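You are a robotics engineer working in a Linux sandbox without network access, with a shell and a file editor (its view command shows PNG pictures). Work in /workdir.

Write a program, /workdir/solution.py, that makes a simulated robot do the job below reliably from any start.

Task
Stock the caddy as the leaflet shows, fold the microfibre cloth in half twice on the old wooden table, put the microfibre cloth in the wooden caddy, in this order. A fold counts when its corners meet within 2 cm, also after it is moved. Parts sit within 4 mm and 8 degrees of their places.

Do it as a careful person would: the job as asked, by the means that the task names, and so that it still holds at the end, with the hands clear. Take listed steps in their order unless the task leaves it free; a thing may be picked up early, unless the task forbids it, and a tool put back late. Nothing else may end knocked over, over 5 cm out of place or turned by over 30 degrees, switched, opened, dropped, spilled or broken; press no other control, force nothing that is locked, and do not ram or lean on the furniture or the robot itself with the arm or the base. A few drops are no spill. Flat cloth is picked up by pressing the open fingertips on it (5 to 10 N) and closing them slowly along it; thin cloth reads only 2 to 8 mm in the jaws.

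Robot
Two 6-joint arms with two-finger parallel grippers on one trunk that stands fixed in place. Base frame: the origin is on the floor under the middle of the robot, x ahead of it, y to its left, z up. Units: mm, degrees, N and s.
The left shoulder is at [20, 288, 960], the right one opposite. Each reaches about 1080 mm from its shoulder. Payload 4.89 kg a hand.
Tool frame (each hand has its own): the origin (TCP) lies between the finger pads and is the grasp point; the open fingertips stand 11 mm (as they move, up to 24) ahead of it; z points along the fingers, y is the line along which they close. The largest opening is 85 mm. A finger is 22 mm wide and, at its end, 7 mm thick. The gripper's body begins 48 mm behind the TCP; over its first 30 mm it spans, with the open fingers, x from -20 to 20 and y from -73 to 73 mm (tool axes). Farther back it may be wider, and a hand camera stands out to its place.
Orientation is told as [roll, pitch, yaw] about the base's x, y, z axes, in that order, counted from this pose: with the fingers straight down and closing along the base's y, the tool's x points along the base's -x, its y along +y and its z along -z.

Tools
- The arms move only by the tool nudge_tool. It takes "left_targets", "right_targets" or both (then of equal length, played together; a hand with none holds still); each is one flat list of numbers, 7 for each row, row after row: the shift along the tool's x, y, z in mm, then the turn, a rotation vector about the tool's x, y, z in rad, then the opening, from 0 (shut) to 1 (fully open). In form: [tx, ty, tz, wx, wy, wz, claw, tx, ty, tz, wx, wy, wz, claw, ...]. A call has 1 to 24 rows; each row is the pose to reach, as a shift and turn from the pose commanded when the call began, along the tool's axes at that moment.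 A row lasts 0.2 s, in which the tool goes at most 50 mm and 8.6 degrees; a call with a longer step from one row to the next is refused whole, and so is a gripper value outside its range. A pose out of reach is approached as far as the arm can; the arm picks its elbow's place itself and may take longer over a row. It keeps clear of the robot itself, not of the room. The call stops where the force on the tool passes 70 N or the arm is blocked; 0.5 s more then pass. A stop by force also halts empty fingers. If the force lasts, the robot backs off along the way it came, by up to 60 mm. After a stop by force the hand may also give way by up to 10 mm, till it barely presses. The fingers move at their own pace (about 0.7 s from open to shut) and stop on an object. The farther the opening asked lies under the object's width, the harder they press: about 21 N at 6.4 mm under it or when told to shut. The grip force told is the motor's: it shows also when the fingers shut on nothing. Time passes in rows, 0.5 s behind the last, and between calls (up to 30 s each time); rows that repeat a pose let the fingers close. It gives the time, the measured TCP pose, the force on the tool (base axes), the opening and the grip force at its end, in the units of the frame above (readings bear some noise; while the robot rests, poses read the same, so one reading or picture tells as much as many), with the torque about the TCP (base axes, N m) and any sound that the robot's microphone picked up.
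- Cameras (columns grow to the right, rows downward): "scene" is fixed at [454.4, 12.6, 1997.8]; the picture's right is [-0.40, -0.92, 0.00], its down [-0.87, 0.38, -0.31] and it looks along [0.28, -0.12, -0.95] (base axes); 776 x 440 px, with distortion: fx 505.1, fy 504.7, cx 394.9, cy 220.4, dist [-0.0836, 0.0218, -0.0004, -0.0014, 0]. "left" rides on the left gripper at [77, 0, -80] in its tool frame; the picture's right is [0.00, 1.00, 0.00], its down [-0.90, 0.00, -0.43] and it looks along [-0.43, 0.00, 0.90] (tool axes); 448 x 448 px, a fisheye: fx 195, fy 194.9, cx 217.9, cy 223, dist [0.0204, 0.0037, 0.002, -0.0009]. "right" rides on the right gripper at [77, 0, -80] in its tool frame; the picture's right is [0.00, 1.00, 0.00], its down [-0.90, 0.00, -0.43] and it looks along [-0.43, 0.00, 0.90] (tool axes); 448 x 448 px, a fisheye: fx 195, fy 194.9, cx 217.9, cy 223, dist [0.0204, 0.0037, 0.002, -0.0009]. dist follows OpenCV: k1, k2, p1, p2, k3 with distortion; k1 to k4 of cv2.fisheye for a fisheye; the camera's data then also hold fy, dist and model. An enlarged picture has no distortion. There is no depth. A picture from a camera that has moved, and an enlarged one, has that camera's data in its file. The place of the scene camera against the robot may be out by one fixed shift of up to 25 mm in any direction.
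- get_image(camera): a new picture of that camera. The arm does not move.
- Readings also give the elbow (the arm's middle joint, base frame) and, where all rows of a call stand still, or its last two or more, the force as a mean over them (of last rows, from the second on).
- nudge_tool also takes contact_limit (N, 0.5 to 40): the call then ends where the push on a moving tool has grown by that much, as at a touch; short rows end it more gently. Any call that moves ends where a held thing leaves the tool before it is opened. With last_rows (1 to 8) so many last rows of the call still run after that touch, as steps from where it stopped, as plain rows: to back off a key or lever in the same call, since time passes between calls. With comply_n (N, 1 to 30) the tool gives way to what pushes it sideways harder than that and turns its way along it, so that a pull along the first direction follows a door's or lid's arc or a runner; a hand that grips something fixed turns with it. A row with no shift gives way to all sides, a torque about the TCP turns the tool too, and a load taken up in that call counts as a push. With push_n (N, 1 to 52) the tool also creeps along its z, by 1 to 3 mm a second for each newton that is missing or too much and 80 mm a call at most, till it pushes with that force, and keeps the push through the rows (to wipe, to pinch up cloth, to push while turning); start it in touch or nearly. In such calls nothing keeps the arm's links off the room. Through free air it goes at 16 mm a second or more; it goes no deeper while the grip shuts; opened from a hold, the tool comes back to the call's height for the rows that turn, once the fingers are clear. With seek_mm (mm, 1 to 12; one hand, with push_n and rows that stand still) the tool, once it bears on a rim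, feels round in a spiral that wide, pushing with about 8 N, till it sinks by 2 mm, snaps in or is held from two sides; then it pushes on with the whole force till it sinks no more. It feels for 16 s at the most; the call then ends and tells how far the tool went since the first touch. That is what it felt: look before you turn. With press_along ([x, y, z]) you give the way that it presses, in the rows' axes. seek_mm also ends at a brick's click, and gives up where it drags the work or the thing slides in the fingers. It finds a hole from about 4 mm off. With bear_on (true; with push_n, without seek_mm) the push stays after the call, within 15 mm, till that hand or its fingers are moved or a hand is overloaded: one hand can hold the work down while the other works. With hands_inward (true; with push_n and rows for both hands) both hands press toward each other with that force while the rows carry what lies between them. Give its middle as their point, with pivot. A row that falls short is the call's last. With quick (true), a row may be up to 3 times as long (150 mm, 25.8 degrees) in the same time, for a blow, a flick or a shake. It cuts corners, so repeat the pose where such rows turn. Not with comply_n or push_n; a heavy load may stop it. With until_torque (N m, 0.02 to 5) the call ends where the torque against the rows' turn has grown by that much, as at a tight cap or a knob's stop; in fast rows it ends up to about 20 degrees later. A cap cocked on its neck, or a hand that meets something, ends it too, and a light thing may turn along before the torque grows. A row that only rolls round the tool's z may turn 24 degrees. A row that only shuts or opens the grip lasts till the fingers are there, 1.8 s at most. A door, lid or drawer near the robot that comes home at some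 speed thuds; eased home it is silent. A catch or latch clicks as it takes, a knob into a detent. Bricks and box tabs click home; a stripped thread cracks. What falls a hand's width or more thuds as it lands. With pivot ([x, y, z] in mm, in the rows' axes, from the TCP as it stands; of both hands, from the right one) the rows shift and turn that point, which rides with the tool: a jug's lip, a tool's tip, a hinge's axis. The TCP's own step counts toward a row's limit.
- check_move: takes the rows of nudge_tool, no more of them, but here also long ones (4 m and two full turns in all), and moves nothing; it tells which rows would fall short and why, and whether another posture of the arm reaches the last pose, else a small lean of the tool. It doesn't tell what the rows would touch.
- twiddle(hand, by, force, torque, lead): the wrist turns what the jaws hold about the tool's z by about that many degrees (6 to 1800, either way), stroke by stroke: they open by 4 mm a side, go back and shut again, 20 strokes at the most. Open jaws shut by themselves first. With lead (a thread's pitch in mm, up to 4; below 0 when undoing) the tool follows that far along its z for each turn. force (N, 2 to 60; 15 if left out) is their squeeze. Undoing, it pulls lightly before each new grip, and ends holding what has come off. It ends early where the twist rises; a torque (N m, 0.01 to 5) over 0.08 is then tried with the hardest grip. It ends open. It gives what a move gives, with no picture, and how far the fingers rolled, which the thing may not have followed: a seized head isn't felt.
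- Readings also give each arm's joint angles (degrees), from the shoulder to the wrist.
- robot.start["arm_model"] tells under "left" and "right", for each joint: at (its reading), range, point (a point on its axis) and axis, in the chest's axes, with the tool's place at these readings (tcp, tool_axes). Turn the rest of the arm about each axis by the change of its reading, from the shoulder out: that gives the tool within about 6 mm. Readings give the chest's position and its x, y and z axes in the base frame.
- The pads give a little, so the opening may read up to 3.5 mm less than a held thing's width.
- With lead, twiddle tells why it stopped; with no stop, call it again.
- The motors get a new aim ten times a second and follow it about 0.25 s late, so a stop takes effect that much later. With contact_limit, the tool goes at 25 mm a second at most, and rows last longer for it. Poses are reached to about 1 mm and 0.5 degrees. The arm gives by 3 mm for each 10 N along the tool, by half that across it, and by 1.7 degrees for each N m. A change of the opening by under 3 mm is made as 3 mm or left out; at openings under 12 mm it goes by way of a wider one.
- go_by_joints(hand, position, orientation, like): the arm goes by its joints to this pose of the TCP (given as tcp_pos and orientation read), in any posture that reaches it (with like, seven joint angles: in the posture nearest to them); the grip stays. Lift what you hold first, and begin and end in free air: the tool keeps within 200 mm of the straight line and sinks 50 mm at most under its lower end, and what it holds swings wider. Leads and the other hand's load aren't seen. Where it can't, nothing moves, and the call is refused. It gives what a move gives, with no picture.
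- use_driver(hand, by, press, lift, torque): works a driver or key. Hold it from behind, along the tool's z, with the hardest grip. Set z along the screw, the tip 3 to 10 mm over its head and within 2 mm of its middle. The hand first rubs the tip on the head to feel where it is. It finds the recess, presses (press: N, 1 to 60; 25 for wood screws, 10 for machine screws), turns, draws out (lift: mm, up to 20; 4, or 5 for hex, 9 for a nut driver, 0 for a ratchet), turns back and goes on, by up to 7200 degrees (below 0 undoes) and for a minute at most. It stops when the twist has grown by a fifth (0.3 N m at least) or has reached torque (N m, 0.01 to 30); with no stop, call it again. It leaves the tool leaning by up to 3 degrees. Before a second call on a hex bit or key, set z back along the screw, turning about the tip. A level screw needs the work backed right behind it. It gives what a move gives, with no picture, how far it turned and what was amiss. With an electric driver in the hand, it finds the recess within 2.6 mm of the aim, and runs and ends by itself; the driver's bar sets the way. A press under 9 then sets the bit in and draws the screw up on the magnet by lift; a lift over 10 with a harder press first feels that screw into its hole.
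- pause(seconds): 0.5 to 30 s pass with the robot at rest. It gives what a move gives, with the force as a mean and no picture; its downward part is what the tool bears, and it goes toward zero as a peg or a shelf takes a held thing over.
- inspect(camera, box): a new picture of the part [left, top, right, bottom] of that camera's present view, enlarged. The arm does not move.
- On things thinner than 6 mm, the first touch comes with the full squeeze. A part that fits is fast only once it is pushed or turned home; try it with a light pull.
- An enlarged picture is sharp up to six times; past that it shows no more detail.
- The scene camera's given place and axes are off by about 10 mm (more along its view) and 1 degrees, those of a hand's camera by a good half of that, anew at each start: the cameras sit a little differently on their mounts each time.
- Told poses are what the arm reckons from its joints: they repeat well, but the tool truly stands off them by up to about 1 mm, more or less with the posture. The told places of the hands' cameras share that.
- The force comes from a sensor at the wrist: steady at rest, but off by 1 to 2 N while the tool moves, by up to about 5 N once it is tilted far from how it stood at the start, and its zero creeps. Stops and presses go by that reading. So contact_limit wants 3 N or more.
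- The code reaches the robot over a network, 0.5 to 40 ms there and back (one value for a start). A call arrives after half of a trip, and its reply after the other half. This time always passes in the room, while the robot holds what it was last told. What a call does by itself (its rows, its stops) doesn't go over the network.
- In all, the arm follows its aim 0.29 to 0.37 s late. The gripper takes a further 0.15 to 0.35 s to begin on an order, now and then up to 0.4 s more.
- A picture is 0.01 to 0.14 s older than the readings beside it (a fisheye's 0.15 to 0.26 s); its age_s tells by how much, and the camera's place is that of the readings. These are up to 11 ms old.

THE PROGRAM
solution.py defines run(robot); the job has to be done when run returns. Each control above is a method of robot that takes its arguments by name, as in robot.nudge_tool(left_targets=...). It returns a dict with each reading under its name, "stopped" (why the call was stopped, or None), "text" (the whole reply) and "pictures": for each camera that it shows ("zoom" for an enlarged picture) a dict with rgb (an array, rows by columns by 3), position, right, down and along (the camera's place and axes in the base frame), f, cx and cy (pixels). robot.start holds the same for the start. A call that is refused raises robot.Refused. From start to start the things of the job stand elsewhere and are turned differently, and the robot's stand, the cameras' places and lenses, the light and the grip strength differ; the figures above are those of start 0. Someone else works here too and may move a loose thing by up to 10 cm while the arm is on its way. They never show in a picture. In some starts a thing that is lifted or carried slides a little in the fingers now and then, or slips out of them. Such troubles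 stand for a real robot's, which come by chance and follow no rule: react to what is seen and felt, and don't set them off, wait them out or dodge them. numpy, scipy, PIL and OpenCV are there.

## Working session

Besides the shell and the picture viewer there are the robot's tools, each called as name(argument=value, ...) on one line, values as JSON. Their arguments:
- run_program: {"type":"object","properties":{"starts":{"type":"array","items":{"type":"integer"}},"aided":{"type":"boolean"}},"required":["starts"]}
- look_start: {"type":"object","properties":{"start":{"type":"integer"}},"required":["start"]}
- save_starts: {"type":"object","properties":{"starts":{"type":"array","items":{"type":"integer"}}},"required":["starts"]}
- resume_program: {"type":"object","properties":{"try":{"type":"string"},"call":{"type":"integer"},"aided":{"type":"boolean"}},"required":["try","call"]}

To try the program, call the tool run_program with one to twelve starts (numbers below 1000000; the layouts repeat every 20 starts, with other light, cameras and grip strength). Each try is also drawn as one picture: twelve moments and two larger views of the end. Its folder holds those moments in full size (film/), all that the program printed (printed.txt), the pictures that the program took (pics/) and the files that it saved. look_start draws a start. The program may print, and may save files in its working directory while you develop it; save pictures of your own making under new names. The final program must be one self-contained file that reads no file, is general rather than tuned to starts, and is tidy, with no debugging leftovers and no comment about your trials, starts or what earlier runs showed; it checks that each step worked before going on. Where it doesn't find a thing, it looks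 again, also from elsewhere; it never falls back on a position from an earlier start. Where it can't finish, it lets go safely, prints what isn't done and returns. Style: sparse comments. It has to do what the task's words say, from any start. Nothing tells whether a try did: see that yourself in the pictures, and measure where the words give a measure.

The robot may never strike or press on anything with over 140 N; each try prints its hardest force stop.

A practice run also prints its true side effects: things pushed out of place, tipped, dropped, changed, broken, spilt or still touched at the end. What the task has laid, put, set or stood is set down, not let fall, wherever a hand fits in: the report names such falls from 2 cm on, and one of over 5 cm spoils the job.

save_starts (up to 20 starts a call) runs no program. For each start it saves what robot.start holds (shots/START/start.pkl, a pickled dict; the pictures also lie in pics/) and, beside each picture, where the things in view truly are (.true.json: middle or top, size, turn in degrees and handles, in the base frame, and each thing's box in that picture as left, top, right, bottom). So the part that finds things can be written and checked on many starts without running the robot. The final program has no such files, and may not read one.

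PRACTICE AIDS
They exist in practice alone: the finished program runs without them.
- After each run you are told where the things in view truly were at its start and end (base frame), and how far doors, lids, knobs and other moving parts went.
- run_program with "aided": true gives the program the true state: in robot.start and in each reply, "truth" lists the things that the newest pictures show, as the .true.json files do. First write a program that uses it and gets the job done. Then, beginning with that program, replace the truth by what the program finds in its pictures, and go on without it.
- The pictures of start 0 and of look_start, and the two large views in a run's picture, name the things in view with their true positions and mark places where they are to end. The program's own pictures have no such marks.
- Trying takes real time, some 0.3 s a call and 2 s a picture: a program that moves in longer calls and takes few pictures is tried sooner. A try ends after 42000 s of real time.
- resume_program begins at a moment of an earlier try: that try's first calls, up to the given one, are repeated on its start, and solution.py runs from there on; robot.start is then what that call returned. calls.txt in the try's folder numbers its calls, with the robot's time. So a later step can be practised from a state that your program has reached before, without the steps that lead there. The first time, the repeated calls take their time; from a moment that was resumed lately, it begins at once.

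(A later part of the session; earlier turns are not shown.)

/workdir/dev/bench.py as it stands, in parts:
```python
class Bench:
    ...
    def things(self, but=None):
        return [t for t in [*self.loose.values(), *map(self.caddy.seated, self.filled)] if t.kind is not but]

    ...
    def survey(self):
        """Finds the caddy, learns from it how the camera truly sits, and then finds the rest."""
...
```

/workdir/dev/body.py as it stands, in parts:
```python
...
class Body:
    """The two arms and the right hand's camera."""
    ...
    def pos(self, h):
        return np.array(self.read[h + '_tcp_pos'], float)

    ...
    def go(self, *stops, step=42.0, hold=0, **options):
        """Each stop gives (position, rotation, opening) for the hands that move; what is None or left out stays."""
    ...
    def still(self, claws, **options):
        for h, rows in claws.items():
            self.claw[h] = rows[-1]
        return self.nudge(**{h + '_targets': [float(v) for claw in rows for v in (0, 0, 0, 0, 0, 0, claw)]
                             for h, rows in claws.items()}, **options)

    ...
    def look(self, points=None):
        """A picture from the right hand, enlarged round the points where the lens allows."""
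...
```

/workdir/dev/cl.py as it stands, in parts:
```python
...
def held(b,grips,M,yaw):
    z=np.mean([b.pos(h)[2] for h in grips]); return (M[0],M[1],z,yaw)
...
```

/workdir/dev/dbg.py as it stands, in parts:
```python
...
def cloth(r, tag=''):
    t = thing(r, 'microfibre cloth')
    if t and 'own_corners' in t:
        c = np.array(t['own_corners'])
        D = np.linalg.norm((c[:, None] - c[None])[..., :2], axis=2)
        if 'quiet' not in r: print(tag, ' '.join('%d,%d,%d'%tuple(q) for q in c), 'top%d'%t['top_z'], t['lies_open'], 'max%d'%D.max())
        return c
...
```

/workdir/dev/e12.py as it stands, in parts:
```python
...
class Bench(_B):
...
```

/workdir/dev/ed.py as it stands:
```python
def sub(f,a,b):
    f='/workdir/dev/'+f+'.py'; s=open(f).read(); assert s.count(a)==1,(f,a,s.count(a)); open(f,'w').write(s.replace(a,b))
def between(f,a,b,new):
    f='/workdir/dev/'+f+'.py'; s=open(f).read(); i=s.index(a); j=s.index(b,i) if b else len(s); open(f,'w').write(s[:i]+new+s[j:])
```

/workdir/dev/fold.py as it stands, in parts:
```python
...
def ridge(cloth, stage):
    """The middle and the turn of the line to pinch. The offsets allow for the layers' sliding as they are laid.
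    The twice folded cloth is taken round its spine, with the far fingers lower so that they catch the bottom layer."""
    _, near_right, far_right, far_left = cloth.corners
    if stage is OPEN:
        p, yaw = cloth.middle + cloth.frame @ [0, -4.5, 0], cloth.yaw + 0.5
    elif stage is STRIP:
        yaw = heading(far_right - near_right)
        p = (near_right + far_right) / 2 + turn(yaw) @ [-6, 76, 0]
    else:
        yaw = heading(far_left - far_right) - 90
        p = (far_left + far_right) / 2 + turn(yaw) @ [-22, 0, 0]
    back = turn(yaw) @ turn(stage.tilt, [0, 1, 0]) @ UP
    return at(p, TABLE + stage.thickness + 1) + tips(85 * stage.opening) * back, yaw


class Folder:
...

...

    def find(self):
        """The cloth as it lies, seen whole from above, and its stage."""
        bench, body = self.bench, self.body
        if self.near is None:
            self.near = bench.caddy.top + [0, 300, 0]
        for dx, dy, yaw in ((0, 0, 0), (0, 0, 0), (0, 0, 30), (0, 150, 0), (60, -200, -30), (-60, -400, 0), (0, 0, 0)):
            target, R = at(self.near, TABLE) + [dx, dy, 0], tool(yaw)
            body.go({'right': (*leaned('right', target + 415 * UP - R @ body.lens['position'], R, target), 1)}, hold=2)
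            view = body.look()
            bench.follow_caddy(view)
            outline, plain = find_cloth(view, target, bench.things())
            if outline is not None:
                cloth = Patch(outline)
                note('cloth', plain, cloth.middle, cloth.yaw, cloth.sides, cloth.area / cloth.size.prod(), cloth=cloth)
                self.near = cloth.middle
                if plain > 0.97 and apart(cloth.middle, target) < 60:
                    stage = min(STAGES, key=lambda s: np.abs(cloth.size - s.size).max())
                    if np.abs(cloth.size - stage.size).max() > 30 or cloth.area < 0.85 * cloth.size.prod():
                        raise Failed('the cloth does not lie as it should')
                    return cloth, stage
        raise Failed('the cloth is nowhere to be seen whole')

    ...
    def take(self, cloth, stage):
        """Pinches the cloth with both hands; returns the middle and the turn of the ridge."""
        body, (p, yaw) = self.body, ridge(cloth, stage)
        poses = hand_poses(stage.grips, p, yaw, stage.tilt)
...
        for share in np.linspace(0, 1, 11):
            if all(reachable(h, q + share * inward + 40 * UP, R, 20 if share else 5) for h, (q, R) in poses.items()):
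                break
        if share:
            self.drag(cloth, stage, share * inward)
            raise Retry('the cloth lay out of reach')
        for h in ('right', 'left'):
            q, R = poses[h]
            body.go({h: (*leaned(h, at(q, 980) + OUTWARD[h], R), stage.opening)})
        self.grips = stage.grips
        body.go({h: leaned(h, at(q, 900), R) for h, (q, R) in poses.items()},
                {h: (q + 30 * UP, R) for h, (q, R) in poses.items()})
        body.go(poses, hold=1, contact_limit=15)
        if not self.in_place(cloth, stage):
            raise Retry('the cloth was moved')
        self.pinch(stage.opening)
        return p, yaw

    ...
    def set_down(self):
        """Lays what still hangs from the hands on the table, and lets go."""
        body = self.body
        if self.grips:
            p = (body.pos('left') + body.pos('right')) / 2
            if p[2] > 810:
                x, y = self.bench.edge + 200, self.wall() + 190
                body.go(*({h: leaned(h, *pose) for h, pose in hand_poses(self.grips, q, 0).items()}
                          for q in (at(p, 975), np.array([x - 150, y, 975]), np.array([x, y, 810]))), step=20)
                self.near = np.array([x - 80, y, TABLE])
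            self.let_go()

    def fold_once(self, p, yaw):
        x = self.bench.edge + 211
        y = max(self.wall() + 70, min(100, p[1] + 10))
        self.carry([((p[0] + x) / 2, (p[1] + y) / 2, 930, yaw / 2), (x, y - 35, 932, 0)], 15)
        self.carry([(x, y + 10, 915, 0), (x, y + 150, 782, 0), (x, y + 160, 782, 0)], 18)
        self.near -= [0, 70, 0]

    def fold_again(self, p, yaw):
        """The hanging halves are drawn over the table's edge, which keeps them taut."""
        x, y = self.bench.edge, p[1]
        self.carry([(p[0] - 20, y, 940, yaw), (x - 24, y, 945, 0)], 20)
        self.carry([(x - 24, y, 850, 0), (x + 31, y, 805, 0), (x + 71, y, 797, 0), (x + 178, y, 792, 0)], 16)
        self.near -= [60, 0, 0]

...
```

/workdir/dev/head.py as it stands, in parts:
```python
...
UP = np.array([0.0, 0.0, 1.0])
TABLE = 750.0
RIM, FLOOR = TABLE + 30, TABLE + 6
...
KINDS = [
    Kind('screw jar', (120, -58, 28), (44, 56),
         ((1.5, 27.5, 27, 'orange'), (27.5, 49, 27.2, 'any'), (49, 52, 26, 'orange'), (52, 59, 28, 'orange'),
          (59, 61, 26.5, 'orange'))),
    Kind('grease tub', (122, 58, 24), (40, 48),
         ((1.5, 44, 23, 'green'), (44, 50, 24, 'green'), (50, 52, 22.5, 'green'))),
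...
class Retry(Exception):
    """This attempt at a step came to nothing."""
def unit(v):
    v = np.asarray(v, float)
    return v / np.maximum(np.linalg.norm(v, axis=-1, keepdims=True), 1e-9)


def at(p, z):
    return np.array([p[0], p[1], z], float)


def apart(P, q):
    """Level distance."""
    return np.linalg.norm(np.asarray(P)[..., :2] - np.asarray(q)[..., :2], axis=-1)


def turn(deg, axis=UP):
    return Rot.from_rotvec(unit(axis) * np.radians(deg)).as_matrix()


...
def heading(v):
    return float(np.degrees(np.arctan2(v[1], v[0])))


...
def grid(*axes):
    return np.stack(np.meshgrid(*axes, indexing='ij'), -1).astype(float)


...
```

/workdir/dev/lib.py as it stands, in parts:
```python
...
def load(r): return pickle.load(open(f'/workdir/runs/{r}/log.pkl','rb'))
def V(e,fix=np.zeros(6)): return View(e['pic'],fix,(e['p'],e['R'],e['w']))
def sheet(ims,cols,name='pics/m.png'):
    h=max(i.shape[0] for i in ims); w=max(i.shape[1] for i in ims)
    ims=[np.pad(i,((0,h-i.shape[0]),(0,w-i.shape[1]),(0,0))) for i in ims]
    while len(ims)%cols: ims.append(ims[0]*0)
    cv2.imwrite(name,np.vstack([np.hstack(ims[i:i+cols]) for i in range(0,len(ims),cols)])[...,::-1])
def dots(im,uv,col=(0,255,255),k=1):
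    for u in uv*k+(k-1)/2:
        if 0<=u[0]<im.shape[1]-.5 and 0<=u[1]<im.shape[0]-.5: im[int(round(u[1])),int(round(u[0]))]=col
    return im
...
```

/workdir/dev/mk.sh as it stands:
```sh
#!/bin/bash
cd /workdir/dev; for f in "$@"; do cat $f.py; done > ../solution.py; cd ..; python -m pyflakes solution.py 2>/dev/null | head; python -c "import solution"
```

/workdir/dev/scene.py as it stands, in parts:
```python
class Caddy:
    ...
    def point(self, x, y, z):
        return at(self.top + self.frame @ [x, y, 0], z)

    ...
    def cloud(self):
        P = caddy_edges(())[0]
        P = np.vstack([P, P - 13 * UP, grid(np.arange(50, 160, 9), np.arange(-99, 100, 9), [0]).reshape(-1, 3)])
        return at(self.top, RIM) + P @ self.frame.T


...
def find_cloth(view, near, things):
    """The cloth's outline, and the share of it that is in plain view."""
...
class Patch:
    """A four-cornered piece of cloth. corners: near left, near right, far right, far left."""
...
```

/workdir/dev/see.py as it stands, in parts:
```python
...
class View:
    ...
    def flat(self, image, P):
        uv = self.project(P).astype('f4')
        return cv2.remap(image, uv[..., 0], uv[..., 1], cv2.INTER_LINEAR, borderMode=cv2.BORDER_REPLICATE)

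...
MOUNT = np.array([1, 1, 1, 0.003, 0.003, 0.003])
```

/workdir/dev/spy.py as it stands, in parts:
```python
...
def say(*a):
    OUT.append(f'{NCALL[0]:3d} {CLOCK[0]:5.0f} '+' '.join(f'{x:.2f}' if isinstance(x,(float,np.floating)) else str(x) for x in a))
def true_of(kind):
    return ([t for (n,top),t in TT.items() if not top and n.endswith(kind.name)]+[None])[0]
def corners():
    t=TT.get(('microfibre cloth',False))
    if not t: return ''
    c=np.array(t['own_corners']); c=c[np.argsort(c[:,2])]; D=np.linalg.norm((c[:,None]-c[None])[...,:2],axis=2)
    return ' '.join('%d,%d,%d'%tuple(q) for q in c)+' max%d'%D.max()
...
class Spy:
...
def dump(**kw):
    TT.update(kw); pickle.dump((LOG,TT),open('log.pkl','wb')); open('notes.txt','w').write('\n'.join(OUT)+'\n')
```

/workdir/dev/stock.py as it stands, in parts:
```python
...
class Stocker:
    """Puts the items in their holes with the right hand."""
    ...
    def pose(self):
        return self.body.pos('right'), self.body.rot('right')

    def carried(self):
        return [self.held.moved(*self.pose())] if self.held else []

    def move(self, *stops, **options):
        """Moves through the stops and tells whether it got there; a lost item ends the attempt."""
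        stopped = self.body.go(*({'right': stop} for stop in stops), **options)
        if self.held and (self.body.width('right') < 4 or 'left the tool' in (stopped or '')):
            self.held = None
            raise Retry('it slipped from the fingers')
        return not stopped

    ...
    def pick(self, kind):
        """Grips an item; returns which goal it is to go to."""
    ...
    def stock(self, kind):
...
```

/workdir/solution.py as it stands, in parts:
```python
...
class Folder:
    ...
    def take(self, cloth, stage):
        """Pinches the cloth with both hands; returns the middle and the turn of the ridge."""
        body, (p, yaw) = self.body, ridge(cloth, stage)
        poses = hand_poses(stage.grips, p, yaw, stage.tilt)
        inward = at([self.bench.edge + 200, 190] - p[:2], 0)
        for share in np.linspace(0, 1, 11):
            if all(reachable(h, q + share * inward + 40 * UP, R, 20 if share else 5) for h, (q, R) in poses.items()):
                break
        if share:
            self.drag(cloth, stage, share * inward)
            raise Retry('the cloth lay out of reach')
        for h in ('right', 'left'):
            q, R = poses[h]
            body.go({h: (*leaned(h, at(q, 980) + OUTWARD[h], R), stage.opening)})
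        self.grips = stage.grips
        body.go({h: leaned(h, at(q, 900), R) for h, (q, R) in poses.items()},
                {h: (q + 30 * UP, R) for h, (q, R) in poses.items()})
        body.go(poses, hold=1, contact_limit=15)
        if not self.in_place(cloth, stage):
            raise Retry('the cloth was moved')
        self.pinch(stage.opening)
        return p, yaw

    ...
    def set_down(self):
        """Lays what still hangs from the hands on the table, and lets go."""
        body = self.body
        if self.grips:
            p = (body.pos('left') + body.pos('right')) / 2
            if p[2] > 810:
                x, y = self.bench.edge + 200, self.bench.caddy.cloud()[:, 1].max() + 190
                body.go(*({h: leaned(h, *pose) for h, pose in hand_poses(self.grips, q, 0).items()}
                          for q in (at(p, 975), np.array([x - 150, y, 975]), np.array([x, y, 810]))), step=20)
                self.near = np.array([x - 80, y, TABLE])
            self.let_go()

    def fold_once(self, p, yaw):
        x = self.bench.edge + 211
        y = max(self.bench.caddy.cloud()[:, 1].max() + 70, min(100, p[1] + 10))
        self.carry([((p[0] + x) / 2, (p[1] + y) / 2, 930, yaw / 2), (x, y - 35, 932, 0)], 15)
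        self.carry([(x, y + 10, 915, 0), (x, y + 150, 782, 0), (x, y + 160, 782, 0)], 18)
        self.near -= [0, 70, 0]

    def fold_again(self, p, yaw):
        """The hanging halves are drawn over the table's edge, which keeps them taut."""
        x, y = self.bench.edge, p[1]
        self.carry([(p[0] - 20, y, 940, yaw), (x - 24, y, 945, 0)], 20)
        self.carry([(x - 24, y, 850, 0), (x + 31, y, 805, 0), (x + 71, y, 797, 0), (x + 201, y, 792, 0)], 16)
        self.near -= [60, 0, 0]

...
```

```bash
cd /workdir && cat > /tmp/e.py <<'E'
exec(open('/workdir/dev/ed.py').read())
sub('fold',"inward = at([self.bench.edge + 200, 190] - p[:2], 0)","inward = at([self.bench.edge + 165, max(160, self.wall() + stage.size[1] / 2 + 65)] - p[:2], 0)")
sub('fold',"self.bench.caddy.cloud()[:, 1].max() + 190","self.wall() + 190")
sub('fold',"max(self.bench.caddy.cloud()[:, 1].max() + 70,","max(self.wall() + 70,")
sub('fold','''    def find(self):''','''    def wall(self):
        """How far the caddy reaches to the left."""
        return self.bench.caddy.cloud()[:, 1].max()

    def find(self):''')
sub('fold',"(x + 201, y, 792, 0)","(x + 178, y, 792, 0)")
E
python /tmp/e.py
cat > dev/t_see.py <<'E'
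import os,glob; os.environ['PARTS']='head geo see items scene'
exec(open('/workdir/dev/lib.py').read())
def cl(e):
    t=[t for t in e['truth'] or [] if 'cloth' in t['name']]
    return np.array(t[0]['own_corners']) if t else None
E=[]
for r in sys.argv[1:]:
  for d in sorted(glob.glob(f'/workdir/runs/{r}_start*')):
    L,T=load(d.split('/')[-1]); I=[i for i,e in enumerate(L) if e['left'][0][2]<800 and 35<e['w']<60]
    if len(I)<2: continue
    out=[d.split('start')[1]]; row=[]
    for k in (0,1):
        e=L[I[k]-1]; c=cl(e); v=V(e,T['fix']); o,pl=find_cloth(v,at(v.eye,750),[]); P=Patch(o)
        if k==0: err=P.middle-c.mean(0); out+=['open',err[:2],'size',P.size,'yaw %.1f'%(P.yaw-heading(c[2]+c[3]-c[0]-c[1]))]
        else: err=(P.corners[1]+P.corners[2])/2-c.mean(0); out+=['strip',err[:2],'yaw %.1f'%(heading(P.corners[2]-P.corners[1])-heading(c[2]+c[3]-c[0]-c[1]))]
        row+=list(err[:2])
    out+=['fix',(T['fix']/MOUNT).round(1),'z %.1f'%T['pose'][3]]; E.append(row)
    print(*[x.round(1) if isinstance(x,np.ndarray) else x for x in out])
E=np.array(E); print(E.mean(0),E.std(0)); print(np.corrcoef(E.T))
E
python dev/t_see.py 021 023
```

```text
100 open [ 0.7 -0.8] size [315.4 315.6] yaw -0.1 strip [2.5 0.7] yaw 0.4 fix [ 0.4  2.6 -3.8  1.5 -1.5  1.5] z 779.3
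102 open [-1.4  0.9] size [315.8 316. ] yaw -0.1 strip [0.5 2. ] yaw -0.2 fix [-1.3 -4.2 -6.1 -1.   0.3 -5.7] z 779.5
103 open [-0.4 -1.3] size [316.3 315.8] yaw -0.1 strip [2.2 3. ] yaw 0.6 fix [  3.6  -0.8 -10.5  -1.9   1.5  -4.7] z 780.0
108 open [-0.7 -1.6] size [317.6 318.3] yaw -0.4 strip [2.  1.9] yaw 1.3 fix [-0.2  0.4  5.9 -2.3 -0.8 -1.3] z 780.4
112 open [-0.3 -1.3] size [316.7 316.8] yaw -0.2 strip [2.5 0.3] yaw 0.5 fix [ 1.4 -1.7  2.5  0.9  1.9 -1.8] z 780.4
115 open [-0.7 -2.5] size [314.1 314.4] yaw -0.3 strip [-1.5  0.6] yaw 0.3 fix [-1.2  4.9  7.4  0.8 -1.1 -1.3] z 778.4
117 open [-0.5 -1.1] size [315.5 314.7] yaw -0.1 strip [2.5 2. ] yaw 0.4 fix [  2.8  -6.2 -12.9  -3.1   3.5  -0.7] z 779.4
118 open [ 1.  -1.6] size [316.5 316.2] yaw -0.2 strip [2.5 2.4] yaw 1.0 fix [-3.5 -0.5 10.7 -2.  -2.2  3.9] z 779.8
201 open [-1.  -2.1] size [315.4 315.8] yaw -0.2 strip [1.4 1.1] yaw 1.0 fix [-1.8 -6.5  8.6 -0.5 -0.8  1.1] z 779.3
204 open [-1.1 -3.3] size [316.1 316.5] yaw -0.3 strip [-1.9 -0.7] yaw 0.6 fix [ -3.    2.8 -13.5   2.2  -0.1  -1. ] z 779.0
206 open [-1.2 -0.5] size [316.8 316.1] yaw 0.1 strip [1.6 0.6] yaw -0.4 fix [ 3.2 -2.2 -6.4 -2.9 -2.2  0.3] z 779.5
207 open [-1.3  0.6] size [316.4 316.2] yaw -0.3 strip [0.6 2.8] yaw -0.4 fix [ 3.3  1.2  9.7  0.2 -0.2  2.4] z 779.0
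208 open [-1.8  0.2] size [317.2 317.5] yaw -0.2 strip [1.2 1.6] yaw -0.4 fix [ 2.3 -2.3  4.2  1.5  1.3  0.2] z 780.0
209 open [ 0.6 -1.4] size [315.2 314.9] yaw -0.4 strip [2.2 2.6] yaw 0.3 fix [ 8.7  6.6  5.2 -1.7  2.8  1.1] z 779.1
210 open [ 0.2 -2. ] size [319.  319.8] yaw -0.2 strip [ 1.4 -0.2] yaw 0.6 fix [ -3.4  -1.  -13.2  -0.   -1.4   2.9] z 780.9
211 open [-0.2 -1.6] size [315.7 316.2] yaw -0.3 strip [2.2 1.7] yaw 0.8 fix [ 1.3 -0.5 -3.4 -0.1  5.  -0.4] z 780.6
213 open [-1.  0.] size [316.8 317.5] yaw -0.1 strip [0.9 1.7] yaw -0.1 fix [-2.6 12.2  0.1 -1.3  0.5  0.8] z 780.4
214 open [-0.5 -1.5] size [315.  315.3] yaw 0.1 strip [2.4 1.8] yaw -0.3 fix [ 7.   4.4 -2.4  1.3 -0.9  0.9] z 779.0
216 open [ 0.6 -0.8] size [316.1 316. ] yaw -0.2 strip [2.3 1.2] yaw -0.4 fix [-5.1  3.4  8.1 -1.5  2.5  0.3] z 779.5
219 open [-0.1 -0.9] size [318.1 318.7] yaw 0.1 strip [ 3.3 -1.6] yaw 0.2 fix [ 3.1  3.4 -5.9 -1.9 -1.2  0.5] z 780.1
[-0.45 -1.12  1.54  1.28] [0.76 1.01 1.29 1.17]
[[ 1.   -0.3   0.54 -0.02]
 [-0.3   1.    0.24  0.38]
 [ 0.54  0.24  1.    0.16]
 [-0.02  0.38  0.16  1.  ]]
```

```bash
cd /workdir && cat > dev/t_pack.py <<'E'
import os,glob; os.environ['PARTS']='head geo see items scene'
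exec(open('/workdir/dev/lib.py').read())
def cl(e):
    t=[t for t in e['truth'] or [] if 'cloth' in t['name']]
    return np.array(t[0]['own_corners']) if t else None
ims=[]
for s in sys.argv[2:]:
    L,T=load(f'{sys.argv[1]}_start{s}'); I=[i for i,e in enumerate(L) if e['left'][0][2]<800 and 35<e['w']<60]
    for e in (L[I[2]-1],L[-1]):
        c=cl(e); v=V(e,T['fix']); o,pl=find_cloth(v,at(v.eye,750),[]); P=Patch(o)
        st=np.arange(-110,110,.7); m=P.middle
        G=grid(m[0]-st,m[1]-st,[758])[:,:,0]; im=v.flat(v.rgb,G).copy()
        uv=lambda Q:((m-Q)[:,[1,0]]+110)/.7
        dots(im,uv(o[::3]),(255,255,0))
        for q in uv(P.corners): cv2.circle(im,tuple(q.astype(int)),3,(255,0,0),1)
        for q in uv(c): cv2.circle(im,tuple(q.astype(int)),2,(0,255,0),-1)
        ims.append(im)
sheet(ims,4)
E
python dev/t_pack.py 023 201 204 208 213
```

```text
(no output)
```

View /workdir/pics/m.png

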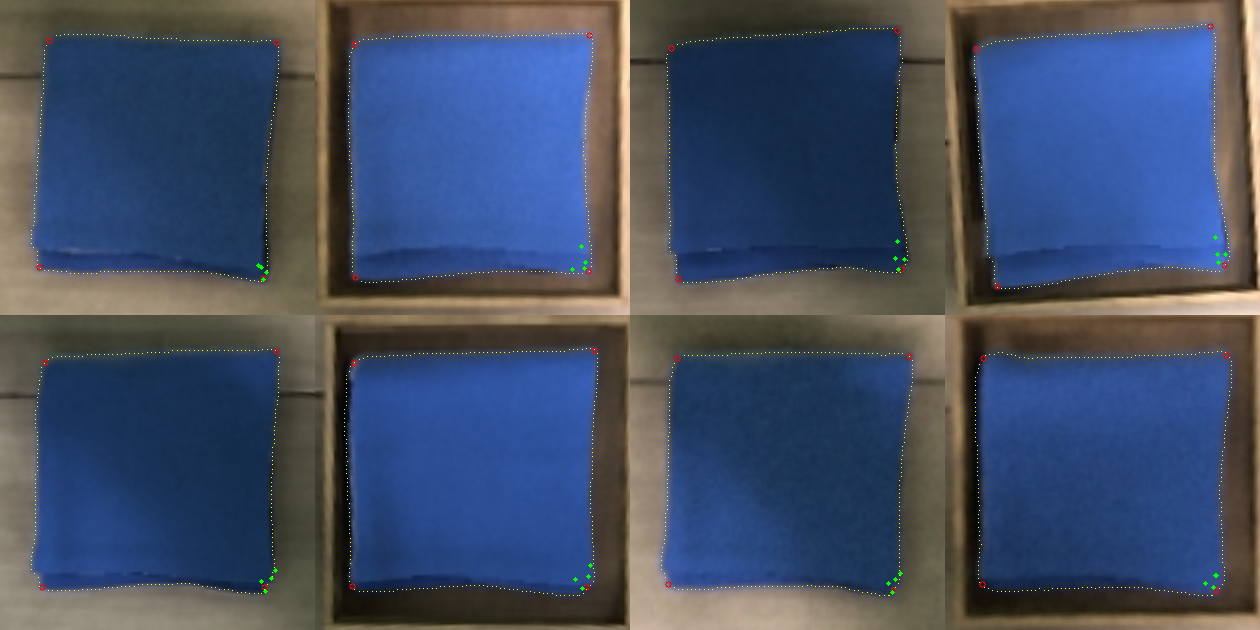

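```bash
cd /workdir && cat > dev/t_strip.py <<'E'
import os,glob; os.environ['PARTS']='head geo see items scene'
exec(open('/workdir/dev/lib.py').read())
def cl(e):
    t=[t for t in e['truth'] or [] if 'cloth' in t['name']]
    return np.array(t[0]['own_corners']) if t else None
D=[]
for r in sys.argv[1:]:
  for d in sorted(glob.glob(f'/workdir/runs/{r}_start*')):
    L,T=load(d.split('/')[-1]); I=[i for i,e in enumerate(L) if e['left'][0][2]<800 and 35<e['w']<60]
    if len(I)<2: continue
    row=dict(s=d.split('start')[1],z=T['pose'][3])
    for k in (0,1):
        e=L[I[k]-1]; v=V(e,T['fix']); o,pl=find_cloth(v,at(v.eye,750),[]); row['o%d'%k]=o; row['c%d'%k]=cl(e); row['h%d'%k]=(np.array(L[I[k]]['left'][0]),L[I[k]]['p']); row['eye%d'%k]=v.eye
    row['c2']=cl(L[I[1]+1])[[2,3,0,1]]; D.append(row)
pickle.dump(D,open('/workdir/dev/strips.pkl','wb'))
E
python dev/t_strip.py 020 021 022 023; cat > /tmp/s.py <<'E'
import os; os.environ['PARTS']='head geo see items scene'
exec(open('/workdir/dev/lib.py').read())
D=pickle.load(open('/workdir/dev/strips.pkl','rb'))
def side(o,a,b,lo=.12,hi=.88):
    u=unit(b-a); n=np.cross(UP,u); t=(o-a)@u/np.linalg.norm(b-a); s=(o-a)@n
    k=(t>lo)&(t<hi)&(abs(s)<15); f=np.polyfit(t[k],s[k],1)
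    return a+n*f[1], b+n*(f[0]+f[1])
R=[];N=None
for r in D:
    o=r['o1']; P=Patch(o); c=r['c1']; M=c.mean(0); yaw=heading(c[2]+c[3]-c[0]-c[1]); u=turn(yaw)[:,0]
    nl,nr,fr,fl=P.corners
    near,right,far,left=side(o,nl,nr),side(o,nr,fr),side(o,fr,fl),side(o,fl,nl)
    m=cv2.moments(o[:,:2].astype('f4')); cen=np.array([m['m10']/m['m00'],m['m01']/m['m00'],758])
    est=dict(corner=((nr+fr)/2-M)@u,four=(P.middle-M)@u,cen=(cen-M)@u,ends=(np.mean(near+far,0)-M)@u,endsR=((near[1]+far[0])/2-M)@u,
      yr=heading(fr-nr)-yaw,yl=heading(fl-nl)-yaw,y4=P.yaw-yaw,yR=heading(right[1]-right[0])-yaw,yL=heading(left[0]-left[1])-yaw,
      ymom=np.degrees(.5*np.arctan2(2*m['mu11'],m['mu20']-m['mu02']))-yaw)
    R.append(list(est.values())); N=list(est)
R=np.array(R)
for n,a in zip(N,R.T): print(n,'%.2f sd %.2f  min %.1f max %.1f'%(a.mean(),a.std(),a.min(),a.max()))
R=[]
for r in D:
    o=r['o0']; P=Patch(o); c=r['c0']; M=c.mean(0); yaw=heading(c[2]+c[3]-c[0]-c[1]); v=turn(yaw)[:,1]
    m=cv2.moments(o[:,:2].astype('f4')); cen=np.array([m['m10']/m['m00'],m['m01']/m['m00'],758])
    R.append([(P.middle-M)@v,(cen-M)@v,P.yaw-yaw,r['z']-780,P.size.mean()])
R=np.array(R); print(R.mean(0),R.std(0)); print(np.corrcoef(R.T))
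E
python /tmp/s.py
```

```text
corner 1.65 sd 1.24  min -1.9 max 3.5
four 5.96 sd 1.05  min 3.2 max 8.4
cen 6.72 sd 0.99  min 5.0 max 8.8
ends 6.13 sd 0.90  min 4.5 max 7.9
endsR 1.83 sd 1.06  min -0.7 max 3.9
yr 0.19 sd 0.46  min -0.5 max 1.3
yl -0.34 sd 0.22  min -0.8 max -0.0
y4 -0.07 sd 0.31  min -0.6 max 0.5
yR -1.18 sd 0.30  min -1.8 max -0.5
yL 0.12 sd 0.23  min -0.3 max 0.6
ymom 0.62 sd 0.21  min 0.2 max 1.1
[ -1.02  -4.45  -0.17  -0.29 315.99] [1.   1.04 0.13 0.66 1.61]
[[ 1.    0.92  0.18 -0.27 -0.06]
 [ 0.92  1.    0.3  -0.32  0.17]
 [ 0.18  0.3   1.   -0.09  0.28]
 [-0.27 -0.32 -0.09  1.    0.43]
 [-0.06  0.17  0.28  0.43  1.  ]]
```

```bash
cd /workdir && cat > /tmp/s2.py <<'E'
exec(open('/tmp/s.py').read().split('R=[];N')[0])
X=[];Y=[]
for r in D:
    o=r['o1']; P=Patch(o); c=r['c1']; M=c.mean(0); yaw=heading(c[2]+c[3]-c[0]-c[1]); u=turn(yaw)[:,0]
    nl,nr,fr,fl=P.corners; a,b=r['h1']; H=(a+b)/2; hy=heading(a-b)-90
    near,right,far,left=side(o,nl,nr),side(o,nr,fr),side(o,fr,fl),side(o,fl,nl)
    m=cv2.moments(o[:,:2].astype('f4')); cen=np.array([m['m10']/m['m00'],m['m01']/m['m00'],758])
    est=dict(true=(M-H)@u,corner=((nr+fr)/2-H)@u,four=(P.middle-H)@u,cen=(cen-H)@u,ends=(np.mean(near+far,0)-H)@u,
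      ytrue=hy-yaw,yr=hy-heading(fr-nr),yl=hy-heading(fl-nl),y4=hy-P.yaw,yL=hy-heading(left[0]-left[1]),ymom=hy-np.degrees(.5*np.arctan2(2*m['mu11'],m['mu20']-m['mu02'])))
    X.append(list(est.values())); N=list(est); c=r['c2']; Y.append((c-c[1])[:,:2])
X=np.array(X);Y=np.array(Y)
top=Y[:,2:].mean(1)-Y[:,:2].mean(1)
for i,n in enumerate(N):
    k=int(n[0]=='y'); 
    for nm,y in (('top',top[:,k]),('L4',Y[:,3,k])):
        f=np.polyfit(X[:,i],y,1); print(n,nm,'x mean %.2f sd %.2f slope %.2f y mean %.1f resid %.2f (of %.2f)'%(X[:,i].mean(),X[:,i].std(),f[0],y.mean(),(y-np.polyval(f,X[:,i])).std(),y.std()),end=' | ')
    print()
print(Y.mean(0),Y.std(0))
E
python /tmp/s2.py
```

```text
true top x mean 3.75 sd 1.74 slope 1.33 y mean -4.5 resid 1.36 (of 2.69) | true L4 x mean 3.75 sd 1.74 slope 1.26 y mean 3.3 resid 1.48 (of 2.64) | 
corner top x mean 5.40 sd 1.01 slope 1.59 y mean -4.5 resid 2.15 (of 2.69) | corner L4 x mean 5.40 sd 1.01 slope 1.35 y mean 3.3 resid 2.27 (of 2.64) | 
four top x mean 9.71 sd 1.21 slope 1.53 y mean -4.5 resid 1.94 (of 2.69) | four L4 x mean 9.71 sd 1.21 slope 1.38 y mean 3.3 resid 2.05 (of 2.64) | 
cen top x mean 10.46 sd 1.25 slope 1.50 y mean -4.5 resid 1.93 (of 2.69) | cen L4 x mean 10.46 sd 1.25 slope 1.48 y mean 3.3 resid 1.90 (of 2.64) | 
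ends top x mean 9.88 sd 1.31 slope 1.52 y mean -4.5 resid 1.80 (of 2.69) | ends L4 x mean 9.88 sd 1.31 slope 1.44 y mean 3.3 resid 1.85 (of 2.64) | 
ytrue top x mean -0.16 sd 0.60 slope 2.52 y mean -2.4 resid 3.41 (of 3.73) | ytrue L4 x mean -0.16 sd 0.60 slope 6.51 y mean -5.0 resid 3.78 (of 5.43) | 
yr top x mean -0.35 sd 0.39 slope 2.79 y mean -2.4 resid 3.56 (of 3.73) | yr L4 x mean -0.35 sd 0.39 slope 2.89 y mean -5.0 resid 5.31 (of 5.43) | 
yl top x mean 0.18 sd 0.53 slope 2.84 y mean -2.4 resid 3.41 (of 3.73) | yl L4 x mean 0.18 sd 0.53 slope 6.44 y mean -5.0 resid 4.22 (of 5.43) | 
y4 top x mean -0.08 sd 0.43 slope 3.37 y mean -2.4 resid 3.44 (of 3.73) | y4 L4 x mean -0.08 sd 0.43 slope 6.18 y mean -5.0 resid 4.75 (of 5.43) | 
yL top x mean -0.27 sd 0.60 slope 1.62 y mean -2.4 resid 3.60 (of 3.73) | yL L4 x mean -0.27 sd 0.60 slope 5.50 y mean -5.0 resid 4.32 (of 5.43) | 
ymom top x mean -0.78 sd 0.53 slope 2.49 y mean -2.4 resid 3.49 (of 3.73) | ymom L4 x mean -0.78 sd 0.53 slope 6.18 y mean -5.0 resid 4.34 (of 5.43) | 
[[ 6.26 -4.91]
 [ 0.    0.  ]
 [-5.97 -4.71]
 [ 3.32 -5.03]] [[2.49 5.06]
 [0.   0.  ]
 [1.56 4.16]
 [2.64 5.43]]
```

```bash
cd /workdir && cat > /tmp/e.py <<'E'
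exec(open('/workdir/dev/ed.py').read())
sub('fold',"_, near_right, far_right, far_left = cloth.corners","near_left, _, far_right, far_left = cloth.corners")
sub('fold','''        yaw = heading(far_right - near_right)
        p = (near_right + far_right) / 2 + turn(yaw) @ [-6, 76, 0]''','''        yaw = heading(far_left - near_left) + 0.3
        p = cloth.middle + turn(yaw) @ [-10, -3, 0]''')
E
grep -q "near_left, _" dev/fold.py || python /tmp/e.py; sed -n 19,36p dev/fold.py
cat > dev/e14.py <<'E'
LAY=[(730,-178),(698,-45),(631,-246),(668,-184),(690,-135),(678,-143),(722,-184),(748,-131),(687,-43),(632,-157),(647,-142),(634,-137),(648,-145),(654,-130),(731,-183),(641,-94),(661,-150),(696,-102),(766,-142),(762,-96)]
def spoil(s,mode):
    body,bench=s.body,s.bench; c=bench.caddy; kind=s.held.kind; t=s.carried()[0]
    foot={'A':c.point(-40,0,FLOOR+16),'B':at(t.foot,TABLE+16),'C':c.point(100,10,RIM+22),'D':c.point(-50,-100,RIM+8)}[mode]
    p,R=s.pose(); q=p+foot-t.foot
    if mode!='B':
        s.move((at(p,p[2]+135),),step=15); s.move((at(q,p[2]+135),),step=15)
        if mode=='C':
            foot=max((c.point(x,y,RIM+22) for x in range(55,155,5) for y in range(-90,95,5)),key=lambda f:min([99]+[apart(o.foot,f)-o.radius for o in bench.things()])-0.2*apart(f,c.point(100,0,0)))
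            q=p+foot-t.foot; s.move((at(q,p[2]+135),))
    s.move((q,),step=12,contact_limit=5)
    if mode in 'AB':
        f=s.carried()[0].foot; p,R=s.pose()
        S=turn(-48 if kind.hold[1]>40 else -28,[0,1,0])
        s.move((f+S@(p-f),S@R),contact_limit=8)
    s.held=None; body.still({'right':[(kind.hold[1]+12)/85]*5}); body.go({'right':(body.pos('right')+60*UP,)}); body.robot.pause(seconds=2); body.look()
    tt=true_of(kind); say('SPOILED',mode,kind.name,tt['centre'],tt.get('tilt'))
    raise Retry('dropped')
def run(robot):
    robot=Spy(robot); bench=Bench(Body(robot)); s=Stocker(bench); res=[]
    try:
        bench.survey(); i=int(np.argmin([apart(l,bench.caddy.top) for l in LAY]))
        cases={KINDS[i%6].name:'ABCD'[(i//6)%4],KINDS[(i+3)%6].name:'CDAB'[(i//6+i%2*0)%4]}
        todo=dict(cases); pick=s.pick
        def spoilt_pick(kind):
            goal=pick(kind)
            if kind.name in todo: spoil(s,todo.pop(kind.name))
            return goal
        s.pick=spoilt_pick
        for kind in KINDS:
            try: s.stock(kind); r='ok'
            except Failed as e: r=str(e); say('FAILED',e); s.set_down()
            if kind.name in cases or r!='ok': res.append(f'{kind.name} {cases.get(kind.name)} {r}')
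    except Exception: say(traceback.format_exc()); print(traceback.format_exc()[-200:])
    print(res); dump(fix=bench.body.fix,pose=bench.caddy.pose)
E
dev/mk.sh head geo see items scene body bench stock fold spy e14
```

```text
def ridge(cloth, stage):
    """The middle and the turn of the line to pinch. The offsets allow for the layers' sliding as they are laid.
    The twice folded cloth is taken round its spine, with the far fingers lower so that they catch the bottom layer."""
    near_left, _, far_right, far_left = cloth.corners
    if stage is OPEN:
        p, yaw = cloth.middle + cloth.frame @ [0, -4.5, 0], cloth.yaw + 0.5
    elif stage is STRIP:
        yaw = heading(far_left - near_left) + 0.3
        p = cloth.middle + turn(yaw) @ [-10, -3, 0]
    else:
        yaw = heading(far_left - far_right) - 90
        p = (far_left + far_right) / 2 + turn(yaw) @ [-22, 0, 0]
    back = turn(yaw) @ turn(stage.tilt, [0, 1, 0]) @ UP
    return at(p, TABLE + stage.thickness + 1) + tips(85 * stage.opening) * back, yaw


class Folder:
    """Folds the cloth and lays it in the caddy, with both hands. Lifted by a line across it, the cloth hangs
```

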